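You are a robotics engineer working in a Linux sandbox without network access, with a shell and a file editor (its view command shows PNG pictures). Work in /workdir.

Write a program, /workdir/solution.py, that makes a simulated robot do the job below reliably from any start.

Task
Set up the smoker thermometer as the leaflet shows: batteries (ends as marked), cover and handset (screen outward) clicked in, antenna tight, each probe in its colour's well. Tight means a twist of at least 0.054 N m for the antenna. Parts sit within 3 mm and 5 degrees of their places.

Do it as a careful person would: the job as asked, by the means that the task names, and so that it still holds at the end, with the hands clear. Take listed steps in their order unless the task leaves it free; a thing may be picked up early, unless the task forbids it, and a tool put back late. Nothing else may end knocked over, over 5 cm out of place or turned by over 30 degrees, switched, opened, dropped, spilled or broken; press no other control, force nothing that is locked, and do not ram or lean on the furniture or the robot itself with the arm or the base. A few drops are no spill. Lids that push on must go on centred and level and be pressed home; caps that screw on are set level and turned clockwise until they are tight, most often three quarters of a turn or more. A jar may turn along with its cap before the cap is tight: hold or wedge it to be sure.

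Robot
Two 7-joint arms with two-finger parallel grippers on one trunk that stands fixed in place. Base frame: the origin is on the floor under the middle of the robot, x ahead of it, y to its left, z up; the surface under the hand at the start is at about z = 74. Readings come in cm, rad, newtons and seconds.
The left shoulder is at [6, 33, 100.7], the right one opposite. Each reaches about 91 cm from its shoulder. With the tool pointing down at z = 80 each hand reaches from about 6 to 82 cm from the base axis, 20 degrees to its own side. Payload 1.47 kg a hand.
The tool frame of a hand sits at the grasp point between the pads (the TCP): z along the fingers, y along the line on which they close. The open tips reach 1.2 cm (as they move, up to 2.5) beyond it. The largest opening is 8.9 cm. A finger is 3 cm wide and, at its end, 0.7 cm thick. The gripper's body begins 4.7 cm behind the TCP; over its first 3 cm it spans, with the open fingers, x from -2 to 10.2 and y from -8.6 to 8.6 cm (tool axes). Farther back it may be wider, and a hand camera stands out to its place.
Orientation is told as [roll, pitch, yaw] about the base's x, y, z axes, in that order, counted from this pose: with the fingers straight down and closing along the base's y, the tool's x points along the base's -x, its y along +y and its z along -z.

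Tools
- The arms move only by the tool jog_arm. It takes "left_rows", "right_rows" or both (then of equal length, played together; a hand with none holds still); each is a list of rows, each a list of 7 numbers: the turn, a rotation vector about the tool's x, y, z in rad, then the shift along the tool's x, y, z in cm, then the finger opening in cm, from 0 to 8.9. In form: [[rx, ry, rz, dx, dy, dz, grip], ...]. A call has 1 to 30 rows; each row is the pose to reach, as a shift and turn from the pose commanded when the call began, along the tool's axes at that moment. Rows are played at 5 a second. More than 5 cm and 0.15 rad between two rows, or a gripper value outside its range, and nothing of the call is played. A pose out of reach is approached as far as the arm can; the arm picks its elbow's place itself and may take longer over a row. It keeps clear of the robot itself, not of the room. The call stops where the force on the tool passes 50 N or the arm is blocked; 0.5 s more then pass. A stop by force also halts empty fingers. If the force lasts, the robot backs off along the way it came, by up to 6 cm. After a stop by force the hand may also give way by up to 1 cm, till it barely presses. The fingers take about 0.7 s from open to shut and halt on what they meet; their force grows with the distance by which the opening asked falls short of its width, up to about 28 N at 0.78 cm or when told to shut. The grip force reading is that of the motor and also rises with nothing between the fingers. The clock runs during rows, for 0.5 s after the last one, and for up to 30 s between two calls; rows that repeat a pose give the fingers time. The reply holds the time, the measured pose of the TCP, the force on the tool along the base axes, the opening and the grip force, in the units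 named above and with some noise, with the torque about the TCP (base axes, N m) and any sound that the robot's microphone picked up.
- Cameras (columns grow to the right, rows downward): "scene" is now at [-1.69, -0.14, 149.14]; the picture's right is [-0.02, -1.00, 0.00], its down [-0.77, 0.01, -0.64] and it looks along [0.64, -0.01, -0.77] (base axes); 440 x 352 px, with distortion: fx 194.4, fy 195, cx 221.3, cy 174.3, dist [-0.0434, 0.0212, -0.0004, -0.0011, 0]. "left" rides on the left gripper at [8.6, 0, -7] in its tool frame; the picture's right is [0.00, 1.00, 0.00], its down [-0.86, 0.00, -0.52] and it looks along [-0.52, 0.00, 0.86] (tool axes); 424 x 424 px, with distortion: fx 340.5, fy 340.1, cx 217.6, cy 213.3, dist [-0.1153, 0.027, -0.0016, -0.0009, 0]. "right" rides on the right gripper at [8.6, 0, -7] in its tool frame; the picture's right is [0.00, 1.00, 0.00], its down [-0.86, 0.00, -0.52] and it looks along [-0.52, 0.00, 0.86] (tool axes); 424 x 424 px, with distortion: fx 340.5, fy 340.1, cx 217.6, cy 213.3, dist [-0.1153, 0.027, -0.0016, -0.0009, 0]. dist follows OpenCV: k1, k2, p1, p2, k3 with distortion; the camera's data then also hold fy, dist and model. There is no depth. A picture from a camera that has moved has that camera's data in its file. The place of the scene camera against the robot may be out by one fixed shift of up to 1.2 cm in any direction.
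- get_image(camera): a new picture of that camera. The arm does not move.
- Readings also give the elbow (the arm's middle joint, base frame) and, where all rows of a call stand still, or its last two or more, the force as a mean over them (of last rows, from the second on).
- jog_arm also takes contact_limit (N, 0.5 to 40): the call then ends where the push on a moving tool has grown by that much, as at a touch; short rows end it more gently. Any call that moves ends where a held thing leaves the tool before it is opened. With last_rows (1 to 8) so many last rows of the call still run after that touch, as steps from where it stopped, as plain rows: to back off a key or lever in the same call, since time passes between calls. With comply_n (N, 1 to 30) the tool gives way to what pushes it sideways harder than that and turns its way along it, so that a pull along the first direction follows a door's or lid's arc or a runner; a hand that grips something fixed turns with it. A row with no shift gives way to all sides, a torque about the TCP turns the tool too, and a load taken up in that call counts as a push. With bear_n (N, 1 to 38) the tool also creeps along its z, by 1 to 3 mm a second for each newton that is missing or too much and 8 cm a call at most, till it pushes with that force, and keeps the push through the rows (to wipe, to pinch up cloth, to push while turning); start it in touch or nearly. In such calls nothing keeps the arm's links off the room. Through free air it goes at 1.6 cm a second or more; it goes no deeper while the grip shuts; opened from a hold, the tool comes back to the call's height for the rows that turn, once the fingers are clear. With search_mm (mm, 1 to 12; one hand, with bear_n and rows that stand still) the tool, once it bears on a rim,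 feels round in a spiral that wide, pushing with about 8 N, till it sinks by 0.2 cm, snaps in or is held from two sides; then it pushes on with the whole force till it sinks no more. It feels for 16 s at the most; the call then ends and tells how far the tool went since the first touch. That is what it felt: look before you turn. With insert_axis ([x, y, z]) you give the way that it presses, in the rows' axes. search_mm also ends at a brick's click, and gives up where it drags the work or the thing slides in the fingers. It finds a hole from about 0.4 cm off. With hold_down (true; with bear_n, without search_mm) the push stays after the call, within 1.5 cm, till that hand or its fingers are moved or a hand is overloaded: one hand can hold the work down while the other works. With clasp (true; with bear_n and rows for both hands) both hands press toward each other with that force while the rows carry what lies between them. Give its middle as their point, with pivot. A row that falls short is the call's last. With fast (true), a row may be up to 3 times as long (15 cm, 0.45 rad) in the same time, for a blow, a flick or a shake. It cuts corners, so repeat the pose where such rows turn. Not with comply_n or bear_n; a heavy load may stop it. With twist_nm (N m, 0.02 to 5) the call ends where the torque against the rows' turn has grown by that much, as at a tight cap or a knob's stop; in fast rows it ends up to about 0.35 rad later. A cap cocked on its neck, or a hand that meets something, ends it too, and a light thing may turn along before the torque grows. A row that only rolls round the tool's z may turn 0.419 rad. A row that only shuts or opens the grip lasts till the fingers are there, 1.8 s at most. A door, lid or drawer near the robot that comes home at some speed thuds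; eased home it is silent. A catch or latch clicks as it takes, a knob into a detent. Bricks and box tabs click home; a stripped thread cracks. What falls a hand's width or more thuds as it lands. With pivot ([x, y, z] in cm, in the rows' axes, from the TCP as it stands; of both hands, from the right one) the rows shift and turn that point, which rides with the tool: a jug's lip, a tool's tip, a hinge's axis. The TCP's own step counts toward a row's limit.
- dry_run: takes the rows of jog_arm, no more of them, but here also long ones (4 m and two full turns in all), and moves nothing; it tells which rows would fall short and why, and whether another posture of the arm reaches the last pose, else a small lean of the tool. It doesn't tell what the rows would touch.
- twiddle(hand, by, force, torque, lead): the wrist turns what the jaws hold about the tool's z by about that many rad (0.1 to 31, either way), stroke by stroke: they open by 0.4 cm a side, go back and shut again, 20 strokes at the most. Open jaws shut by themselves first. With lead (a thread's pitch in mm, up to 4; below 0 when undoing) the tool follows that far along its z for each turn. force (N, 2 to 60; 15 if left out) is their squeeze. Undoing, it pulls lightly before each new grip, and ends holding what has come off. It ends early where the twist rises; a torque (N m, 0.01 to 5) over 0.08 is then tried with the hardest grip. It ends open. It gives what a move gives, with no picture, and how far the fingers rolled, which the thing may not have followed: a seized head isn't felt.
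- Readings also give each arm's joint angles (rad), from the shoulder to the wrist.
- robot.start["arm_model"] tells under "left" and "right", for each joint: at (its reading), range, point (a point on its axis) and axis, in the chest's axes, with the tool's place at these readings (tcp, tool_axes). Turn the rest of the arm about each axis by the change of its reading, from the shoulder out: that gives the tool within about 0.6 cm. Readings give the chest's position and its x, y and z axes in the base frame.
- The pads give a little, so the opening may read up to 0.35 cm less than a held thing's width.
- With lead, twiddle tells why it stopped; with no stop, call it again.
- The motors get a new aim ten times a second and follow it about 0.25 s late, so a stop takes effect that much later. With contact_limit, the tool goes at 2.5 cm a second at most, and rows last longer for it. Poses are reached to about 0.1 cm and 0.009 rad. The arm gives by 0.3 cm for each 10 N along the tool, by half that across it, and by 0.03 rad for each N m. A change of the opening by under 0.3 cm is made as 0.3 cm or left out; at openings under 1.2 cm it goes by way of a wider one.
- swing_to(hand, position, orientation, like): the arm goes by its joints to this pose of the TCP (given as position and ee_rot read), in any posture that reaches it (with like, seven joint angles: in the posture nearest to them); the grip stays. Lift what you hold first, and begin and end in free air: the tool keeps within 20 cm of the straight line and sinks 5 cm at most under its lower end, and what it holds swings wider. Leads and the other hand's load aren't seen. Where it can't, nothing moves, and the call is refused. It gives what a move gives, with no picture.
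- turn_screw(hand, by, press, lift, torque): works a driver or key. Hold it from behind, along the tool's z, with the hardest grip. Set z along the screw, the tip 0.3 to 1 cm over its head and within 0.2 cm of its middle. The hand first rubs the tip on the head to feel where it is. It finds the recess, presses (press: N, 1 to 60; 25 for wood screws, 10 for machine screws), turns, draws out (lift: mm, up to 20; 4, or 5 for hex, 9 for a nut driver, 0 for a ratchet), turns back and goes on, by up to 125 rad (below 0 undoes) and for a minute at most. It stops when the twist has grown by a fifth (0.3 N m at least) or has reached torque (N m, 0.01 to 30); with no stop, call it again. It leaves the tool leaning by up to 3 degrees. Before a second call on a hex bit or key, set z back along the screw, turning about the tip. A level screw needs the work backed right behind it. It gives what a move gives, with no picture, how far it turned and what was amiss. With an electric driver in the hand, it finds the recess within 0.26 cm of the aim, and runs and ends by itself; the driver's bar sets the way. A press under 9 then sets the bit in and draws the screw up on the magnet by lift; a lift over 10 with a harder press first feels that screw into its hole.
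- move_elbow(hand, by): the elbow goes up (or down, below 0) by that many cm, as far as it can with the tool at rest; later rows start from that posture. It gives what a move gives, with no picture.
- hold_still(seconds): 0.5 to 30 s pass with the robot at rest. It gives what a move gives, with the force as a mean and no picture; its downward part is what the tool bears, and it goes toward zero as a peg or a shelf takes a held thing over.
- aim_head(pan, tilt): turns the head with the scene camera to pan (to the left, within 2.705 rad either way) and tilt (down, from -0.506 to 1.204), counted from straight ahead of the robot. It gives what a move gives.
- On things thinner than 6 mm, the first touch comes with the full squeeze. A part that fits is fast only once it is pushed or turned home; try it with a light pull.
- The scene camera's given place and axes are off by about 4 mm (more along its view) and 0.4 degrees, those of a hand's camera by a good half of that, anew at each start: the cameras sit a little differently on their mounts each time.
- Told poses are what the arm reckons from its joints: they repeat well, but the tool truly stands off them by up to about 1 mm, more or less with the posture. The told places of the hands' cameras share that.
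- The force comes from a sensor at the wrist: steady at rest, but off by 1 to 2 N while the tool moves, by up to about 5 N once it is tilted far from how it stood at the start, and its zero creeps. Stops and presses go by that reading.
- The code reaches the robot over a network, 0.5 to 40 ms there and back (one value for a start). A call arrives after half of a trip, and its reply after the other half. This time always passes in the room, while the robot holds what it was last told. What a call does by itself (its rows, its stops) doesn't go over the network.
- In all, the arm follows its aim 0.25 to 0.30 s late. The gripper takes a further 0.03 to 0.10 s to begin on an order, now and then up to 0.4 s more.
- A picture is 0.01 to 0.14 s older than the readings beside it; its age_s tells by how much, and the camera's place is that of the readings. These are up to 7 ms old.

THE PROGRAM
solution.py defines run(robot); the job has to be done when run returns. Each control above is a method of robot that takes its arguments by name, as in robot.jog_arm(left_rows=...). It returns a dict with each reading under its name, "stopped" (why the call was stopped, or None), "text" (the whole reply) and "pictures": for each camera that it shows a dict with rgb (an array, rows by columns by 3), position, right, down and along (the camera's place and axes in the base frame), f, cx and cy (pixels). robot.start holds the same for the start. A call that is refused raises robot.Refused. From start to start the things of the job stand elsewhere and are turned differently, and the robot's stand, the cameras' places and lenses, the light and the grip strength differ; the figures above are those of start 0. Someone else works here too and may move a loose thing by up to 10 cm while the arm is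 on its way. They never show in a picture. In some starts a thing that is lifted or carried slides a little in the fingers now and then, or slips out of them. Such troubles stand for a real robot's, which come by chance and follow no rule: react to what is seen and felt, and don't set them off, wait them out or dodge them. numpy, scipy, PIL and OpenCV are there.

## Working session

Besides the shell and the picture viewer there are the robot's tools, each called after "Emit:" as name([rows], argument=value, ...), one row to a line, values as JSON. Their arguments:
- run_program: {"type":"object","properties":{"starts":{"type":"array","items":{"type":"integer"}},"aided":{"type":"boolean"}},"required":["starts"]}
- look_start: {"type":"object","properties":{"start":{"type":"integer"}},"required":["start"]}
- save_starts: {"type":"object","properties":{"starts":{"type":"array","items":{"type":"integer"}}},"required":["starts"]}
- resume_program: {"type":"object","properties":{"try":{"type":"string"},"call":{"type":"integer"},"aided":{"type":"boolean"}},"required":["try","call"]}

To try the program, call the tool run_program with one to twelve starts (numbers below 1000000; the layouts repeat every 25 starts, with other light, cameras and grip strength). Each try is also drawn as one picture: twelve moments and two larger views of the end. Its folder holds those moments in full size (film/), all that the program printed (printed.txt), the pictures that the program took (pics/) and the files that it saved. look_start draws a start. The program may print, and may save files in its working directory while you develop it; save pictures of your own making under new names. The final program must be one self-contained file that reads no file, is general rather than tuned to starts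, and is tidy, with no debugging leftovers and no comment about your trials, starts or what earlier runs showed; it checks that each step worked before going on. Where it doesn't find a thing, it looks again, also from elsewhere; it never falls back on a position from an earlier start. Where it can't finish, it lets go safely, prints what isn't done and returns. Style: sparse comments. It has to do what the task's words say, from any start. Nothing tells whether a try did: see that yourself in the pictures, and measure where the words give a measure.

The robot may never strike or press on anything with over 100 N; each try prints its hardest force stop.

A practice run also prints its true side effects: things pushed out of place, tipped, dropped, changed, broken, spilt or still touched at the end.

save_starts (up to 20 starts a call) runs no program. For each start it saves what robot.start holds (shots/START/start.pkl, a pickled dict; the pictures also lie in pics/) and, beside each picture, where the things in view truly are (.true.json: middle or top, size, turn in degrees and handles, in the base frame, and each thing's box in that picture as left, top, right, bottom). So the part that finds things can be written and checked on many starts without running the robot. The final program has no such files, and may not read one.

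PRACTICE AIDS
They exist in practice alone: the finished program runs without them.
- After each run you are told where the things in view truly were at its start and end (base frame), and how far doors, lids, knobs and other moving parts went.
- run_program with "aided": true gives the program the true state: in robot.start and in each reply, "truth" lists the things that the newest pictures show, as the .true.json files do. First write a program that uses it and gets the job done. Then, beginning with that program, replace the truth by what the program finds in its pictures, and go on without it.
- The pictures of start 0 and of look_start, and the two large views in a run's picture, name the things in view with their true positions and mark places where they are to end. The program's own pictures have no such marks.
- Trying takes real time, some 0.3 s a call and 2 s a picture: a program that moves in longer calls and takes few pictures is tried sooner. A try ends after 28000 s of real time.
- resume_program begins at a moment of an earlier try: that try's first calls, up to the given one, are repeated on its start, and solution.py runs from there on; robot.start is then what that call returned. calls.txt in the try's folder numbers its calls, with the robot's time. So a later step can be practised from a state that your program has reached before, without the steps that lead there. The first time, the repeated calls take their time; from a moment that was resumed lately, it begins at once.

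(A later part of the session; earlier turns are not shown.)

```bash
cd /workdir/dev && rm -f ../v/a.png ../v/b.png; python bay2.py 059; cd ..; python - <<'E'
import glob,cv2,numpy as np
f=[x for x in sorted(glob.glob('runs/059_start614/pics/*.png')) if 'scene' not in x][-3:]
g=[x for x in sorted(glob.glob('runs/058_start602/pics/*.png')) if 'scene' not in x][-3:]
cv2.imwrite('v/b.png',np.vstack([np.hstack([(255*(cv2.imread(x)/255)**.75).astype('u1') for x in h]) for h in (f,g)]))
E
ls runs/059_start614; grep -n -i "twiddle\|twist" runs/059_start614/calls.txt | cut -c1-220 | head -30; sed -n 2130,2354p solution.py
```

```text
calls.txt
film
film.png
pics
printed.txt
solution.py
207:207 393.8 s twiddle
208:208 426.5 s twiddle
    def bring(self, part):
        """Gets a part from wherever it lies into its place, still held."""
        for _ in range(5):
            if not part.holder:
                if part.place is None or not part.views:
                    self.find(part)
                self.pick(part)
            if isinstance(part, Handset):
                self.examine(part.holder)
            if self.insert(part.holder):
                return part.holder
            if not (part.large and self.hand_over(part.holder)):
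                self.lay_down(part.holder)
        raise Trouble(f'found no way to get the {part.name} to its place')

    def poke(self, part, force):
        """Presses a part home with the shut fingers."""
        seat = self.dock @ part.seat
        top = np.r_[seat[:2, 3], apply(seat, corners(part.shape))[..., 2].max()]
        plan = self.plan_poke(part, top + part.entry * Z)
        if not plan.arm:
            raise Trouble(f'no way to press on the {part.name}')
        arm = plan.arm
        if distance(arm.aim, plan.tool) > 6 or angle_between(arm.aim, plan.tool) > 0.4:
            arm.travel(raised(plan.tool, 3))
        arm.set_grip(0.0)
        arm.line(arm.exactly(raised(plan.tool, 1.2)), step=1, rest=1)
        arm.lower(1.6 + part.entry)
        proud = arm.pose[2, 3] - plan.tool[2, 3] + part.entry
        clicked = proud < part.entry + 0.4 and arm.press(force, proud + 0.3)
        proud = arm.pose[2, 3] - plan.tool[2, 3] + part.entry
        arm.step(4 * Z, step=1)
        if abs(proud) > (0.45 if clicked else 0.1):
            raise Trouble(f'the {part.name} did not click in')

    def twist(self, arm):
        reply = self.call('hold_still', seconds=0.8)
        return np.array(reply[f'{arm.side}_torque']) @ arm.aim[:3, 2]

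    def screw(self, part):
        """Turns the antenna down on its stud till it is tight."""
        part.place = raised(self.dock @ part.seat, part.entry)
        around, axial = self.solids(part), [g for g in part.grasps if g.tool[2, 2] < -0.999]
        plans = [self.best_tool(arm, g._replace(opening=2.2), part.place @ np.array(part.turns) @ g.tool, 3 * Z, around)
                 for arm in self.arms for g in axial]
        plan = cheapest(p._replace(cost=p.cost + p.grasp.cost) for p in plans if p.arm)
        if not plan.arm:
            raise Trouble('no way to turn the antenna')
        arm, before = plan.arm, self.dock
        self.hover(arm, plan.tool)
        view = arm.picture()
        self.refit_dock(view)
        tool, part.place = self.dock @ inv(before) @ plan.tool, self.dock @ inv(before) @ part.place
        self.confirm(part, view)
        if not self.close_in(arm, tool):
            arm.back_off()
            raise Trouble('the antenna does not stand on its stud')
        arm.line(arm.exactly(tool), rest=1)
        tight = False
        for _ in range(3):
            reply = self.call('twiddle', hand=arm.side, by=31, force=15, torque=0.07, lead=1.1)
            arm.aim, arm.grip = arm.pose, arm.width
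            tight = arm.width > 1 and reply['stopped'] and self.tighten(arm)
            if tight or arm.width < 1:
                break
        arm.set_grip(2.6)
        arm.back_off(5.5)
        if not tight:
            raise Trouble('the antenna did not get tight')

    def tighten(self, arm):
        """Turns on with the hardest grip; tells whether the twist got to what is needed."""
        room = arm.chain.high[6] - arm.joints[6] * np.sign(arm.chain.axes[6] @ arm.chain.tool[:3, 2])
        if room < 1.6:
            arm.line(arm.aim @ turn((room - 1.6) * Z))
        idle, twists = self.twist(arm), []
        arm.set_grip(0.0)
        while len(twists) < 10 and sum(twists[-2:]) < 2 * TIGHT_NM and abs(arm.width - 1.25) < 0.35:
            arm.line(arm.aim @ turn(0.1 * Z))
            twists.append(abs(self.twist(arm) - idle))
        arm.set_grip(2.2)
        return max(twists, default=0) >= TIGHT_NM or (len(twists) > 4 and np.mean(twists[-4:]) > 0.062)

    def near_seat(self, part):
        if part.place is None or part.holder:
            return False
        seat = self.dock @ part.seat
        offset = apply(part.place, part.middle) - apply(seat, part.middle)
        skew = min(angle_between(part.place, seat @ t) for t in part.turns)
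        return np.hypot(*offset[:2]) < 0.45 and abs(offset[2] - part.entry / 2) < part.entry / 2 + 0.35 and skew < 0.2

    def seated(self, part):
        """Whether a part is seen in its place, and the right way round."""
        views = []
        for _ in range(2):
            seat = self.dock @ part.seat
            marks = apply(seat, corners(grown(part.shape, 0.15))).reshape(-1, 3)
            views = self.views_of(apply(seat, part.middle), 27, marks[marks[:, 2] > marks[:, 2].max() - 1.4], 2, views,
                                  part.facing(seat))
            for view in views:
                self.refit_dock(view)
            seat, blocks = self.dock @ part.seat, self.solids(part)
            T, score = refine(part, seat, views, blocks, (5, 3, 2), (0.2, 0.2, 0.2, 0.03, 0.03, 0.03))
            if score > part.proof and np.linalg.norm(apply(T, part.middle) - apply(seat, part.middle)) < 0.35:
                return not isinstance(part, Handset) or np.argmin(
                    [mismatch(part, seat @ flip, views, blocks) for flip in part.flips]) == 0
        return False

    def install(self, part):
        if not part.holder and not part.views:
            self.find(part)
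        if part.tone == 'dark' and not self.bare_views:
            self.bare_views = self.dock_views(2)
        part.clicked = False
        if not self.near_seat(part):
            arm = self.bring(part)
            part.clicked &= self.height(part) < 0.4
            self.let_go(arm, 0.5 if isinstance(part, Battery) else 1.0)
        if isinstance(part, Antenna):
            self.screw(part)
        elif not isinstance(part, Probe) and not part.clicked:
            self.poke(part, 28 if part.large else 20)
        part.place, part.done, self.views, self.bare_views = self.dock @ part.seat, True, [], []
        self.bay_open &= not isinstance(part, Cover)

    def free_hand(self, arm):
        if arm.part and arm.width < 0.3:
            self.lose(arm.part)
            arm.set_grip(3.0)
        elif arm.part:
            arm.gripped = arm.width
            self.lay_down(arm)

    def recover(self, part):
        """Frees the hands and forgets what is no longer sure."""
        self.sharing, self.views = False, []
        if part:
            part.views = []
            for arm in self.arms:
                self.free_hand(arm)
            self.check_dock()

    def insist(self, step, part=None):
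        """Does a step, and does it anew after a mishap."""
        trouble = None
        for _ in range(8):
            try:
                if trouble:
                    self.recover(part)
                return step(part) if part else step()
            except Lost:
                raise
            except MISHAPS as error:
                print(f'{error}; trying again')
                trouble = error
        raise trouble

    def list_parts(self):
        views = [v for v in self.views if np.linalg.norm(v.pose[:3, 3] - self.dock[:3, 3]) < 45]
        batteries = [Battery('battery', frame(-Z, plus_side(views, self.dock, x) * Y, (x, BAY_Y, BAY_FLOOR + 0.7)),
                             (-3, 25, 0)) for x in SLOTS]
        cover = Cover('cover', shift([0, BAY_Y, DECK + 0.1]), (-3, 25, 0))
        antenna = Antenna('antenna', shift(STUD), (8.5, 17.5, 6))
        antenna.stands = [shift([8.5, 17.5, 0])]
        probes = [Probe(colour) for colour in WELLS]
        handset = Handset('handset', shift(POCKET + 3.9 * Z), (-4, -23, 0))
        self.parts = [*batteries, cover, antenna, *probes, handset]
        for part in [*probes, handset, antenna, cover, *batteries]:
            try:
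                self.find(part)
            except Lost as error:
                print(f'{error}; looking again when its turn comes')

    def complete(self, parts):
        """Installs the parts and looks them over; whatever is amiss is done again."""
        for _ in range(3):
            while not all(part.done for part in parts):
                left = [part for part in parts if not part.done]
                self.insist(self.install, min(left, key=self.effort) if isinstance(left[0], Battery) else left[0])
            amiss = [part for part in parts if not self.insist(self.seated, part)]
            if not amiss:
                return
            for part in amiss:
                print(f'the {part.name} is not in its place')
                part.done, part.views = False, []
        raise Trouble('a part does not stay in its place')

    def effort(self, part):
        return np.inf if part.place is None else self.plan_pick(part, part.margin).cost

    def work(self):
        self.insist(self.survey)
        self.list_parts()
        self.complete(self.parts[:len(SLOTS)])
        self.complete(self.parts[len(SLOTS):])

    def set_down(self, arm):
        """Lets go of a held part on whatever lies right below it."""
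        if arm.part:
            arm.lower(arm.aim[2, 3] - TABLE_Z)
            self.let_go(arm, 1.2)

    def withdraw(self, arm):
        self.sharing = True
        if distance(arm.aim, arm.home) > 1:
            arm.travel(arm.home)

    def finish(self):
        """Leaves both hands empty and clear of the work."""
        for step, arm in product((self.free_hand, self.set_down, self.withdraw, self.withdraw), self.arms):
            try:
                step(arm)
            except Trouble as error:
                print(error)


def run(robot):
    job = Job(robot)
    try:
        job.work()
    except MISHAPS as error:
        left = [part.name for part in job.parts if not part.done] or ['the last check' if job.parts else 'everything']
        print(f'Stopped: {error}. Not done: {", ".join(left)}.')
    finally:
        job.finish()
```

View /workdir/v/a.png

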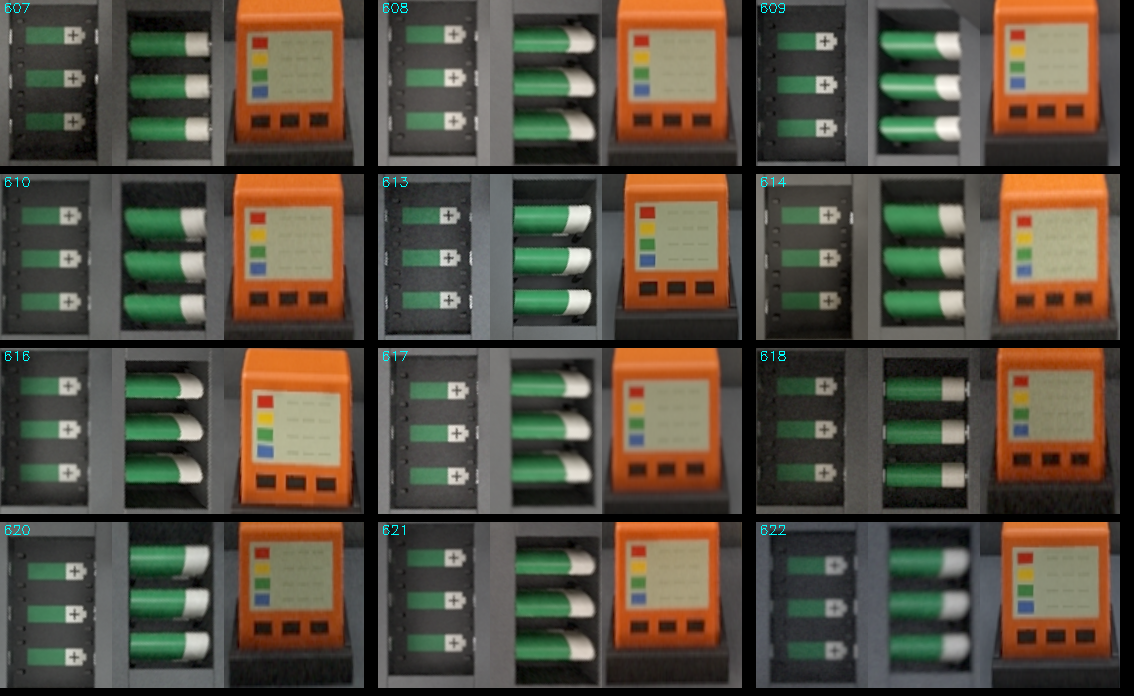

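View /workdir/v/b.png

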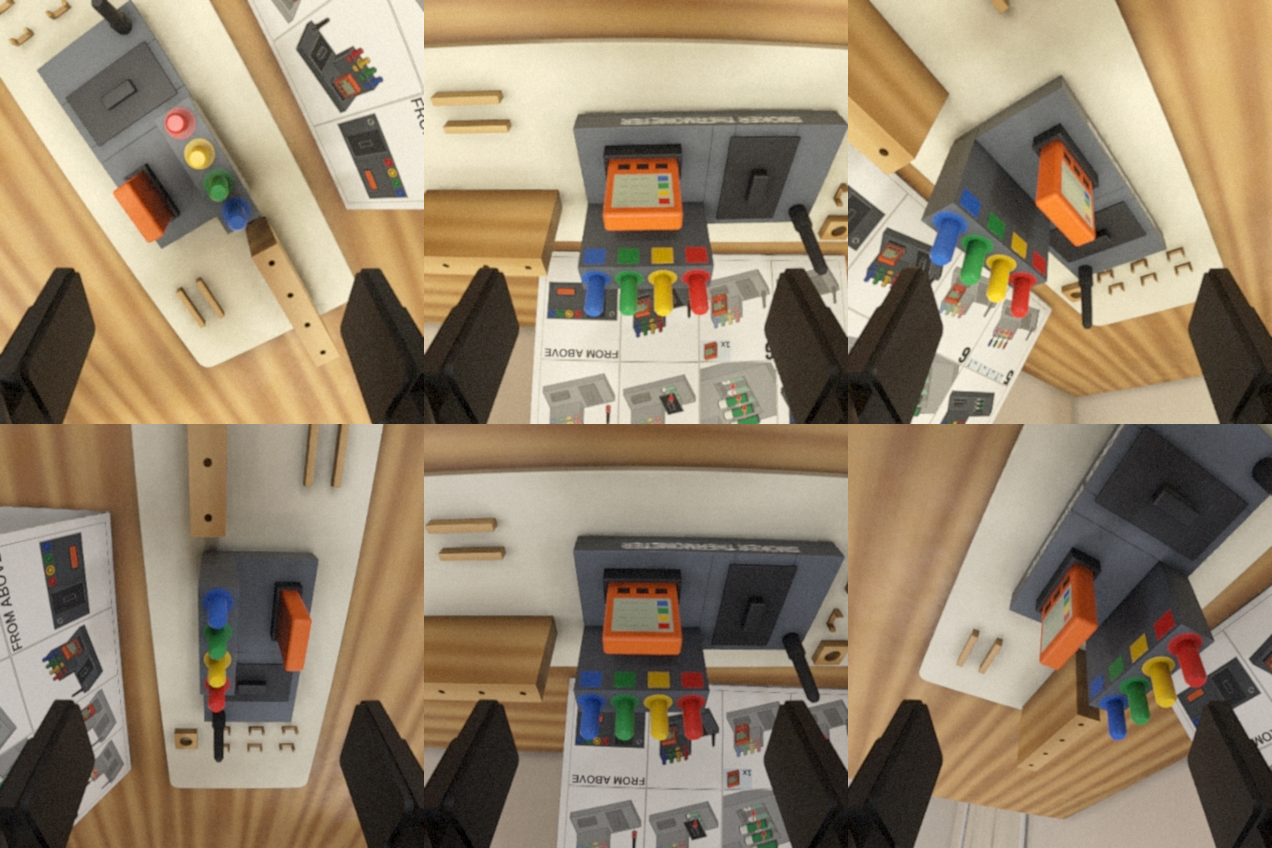

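```bash
cd /workdir && cmp solution.py runs/059_start614/solution.py && cmp solution.py runs/058_start600/solution.py && echo same; grep -n "^TIGHT_NM\|TIGHT_NM =" solution.py; grep -n "#" solution.py | grep -v "# -----" ; grep -n "print(" solution.py; grep -n "^import\|^from" solution.py; python -m pyflakes solution.py 2>&1 | head; for d in runs/058_* runs/059_*; do [ -s $d/printed.txt ] && echo "$d: $(tr '\n' '|' < $d/printed.txt)"; done
```

```text
same
1847:TIGHT_NM = 0.08
231:# The leaflet's frame lies under its ridge; its printed side faces -x.
235:# Where to look for loose parts, and where to lay one down, in the board's frame.
240:# Directions in RGB along which a piece stands out from its surroundings.
244:# Ranges of hue, saturation and value.
491:            # The arm's give carries the tool outward under load.
1068:# How a part may move between the pads: down, sideways and by a swing; last, the camera's error across.
1488:        # Till the leaflet is made out, the arms keep off all the room right behind the board.
1895:            # If it has been found there anew since the last doubt, it is the close picture that misleads.
2283:                print(f'{error}; trying again')
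2301:                print(f'{error}; looking again when its turn comes')
2313:                print(f'the {part.name} is not in its place')
2343:                print(error)
2352:        print(f'Stopped: {error}. Not done: {", ".join(left)}.')
6:from collections import namedtuple
7:from functools import lru_cache
8:from itertools import product
10:import cv2
11:import numpy as np
12:from scipy.spatial.transform import Rotation
python3.13: No module named pyflakes
runs/058_start602: the fingers met something on the way to the battery; trying again|
runs/058_start606: the fingers missed the battery; trying again|
runs/058_start612: the cover is not where it was; trying again|
runs/058_start615: the green probe slipped; trying again|
runs/059_start608: the dock is not where it was; trying again|the fingers met something on the way to the handset; trying again|
runs/059_start617: the fingers missed the battery; trying again|
runs/059_start620: the red probe slipped; trying again|
runs/059_start622: the battery did not click in; trying again|
```

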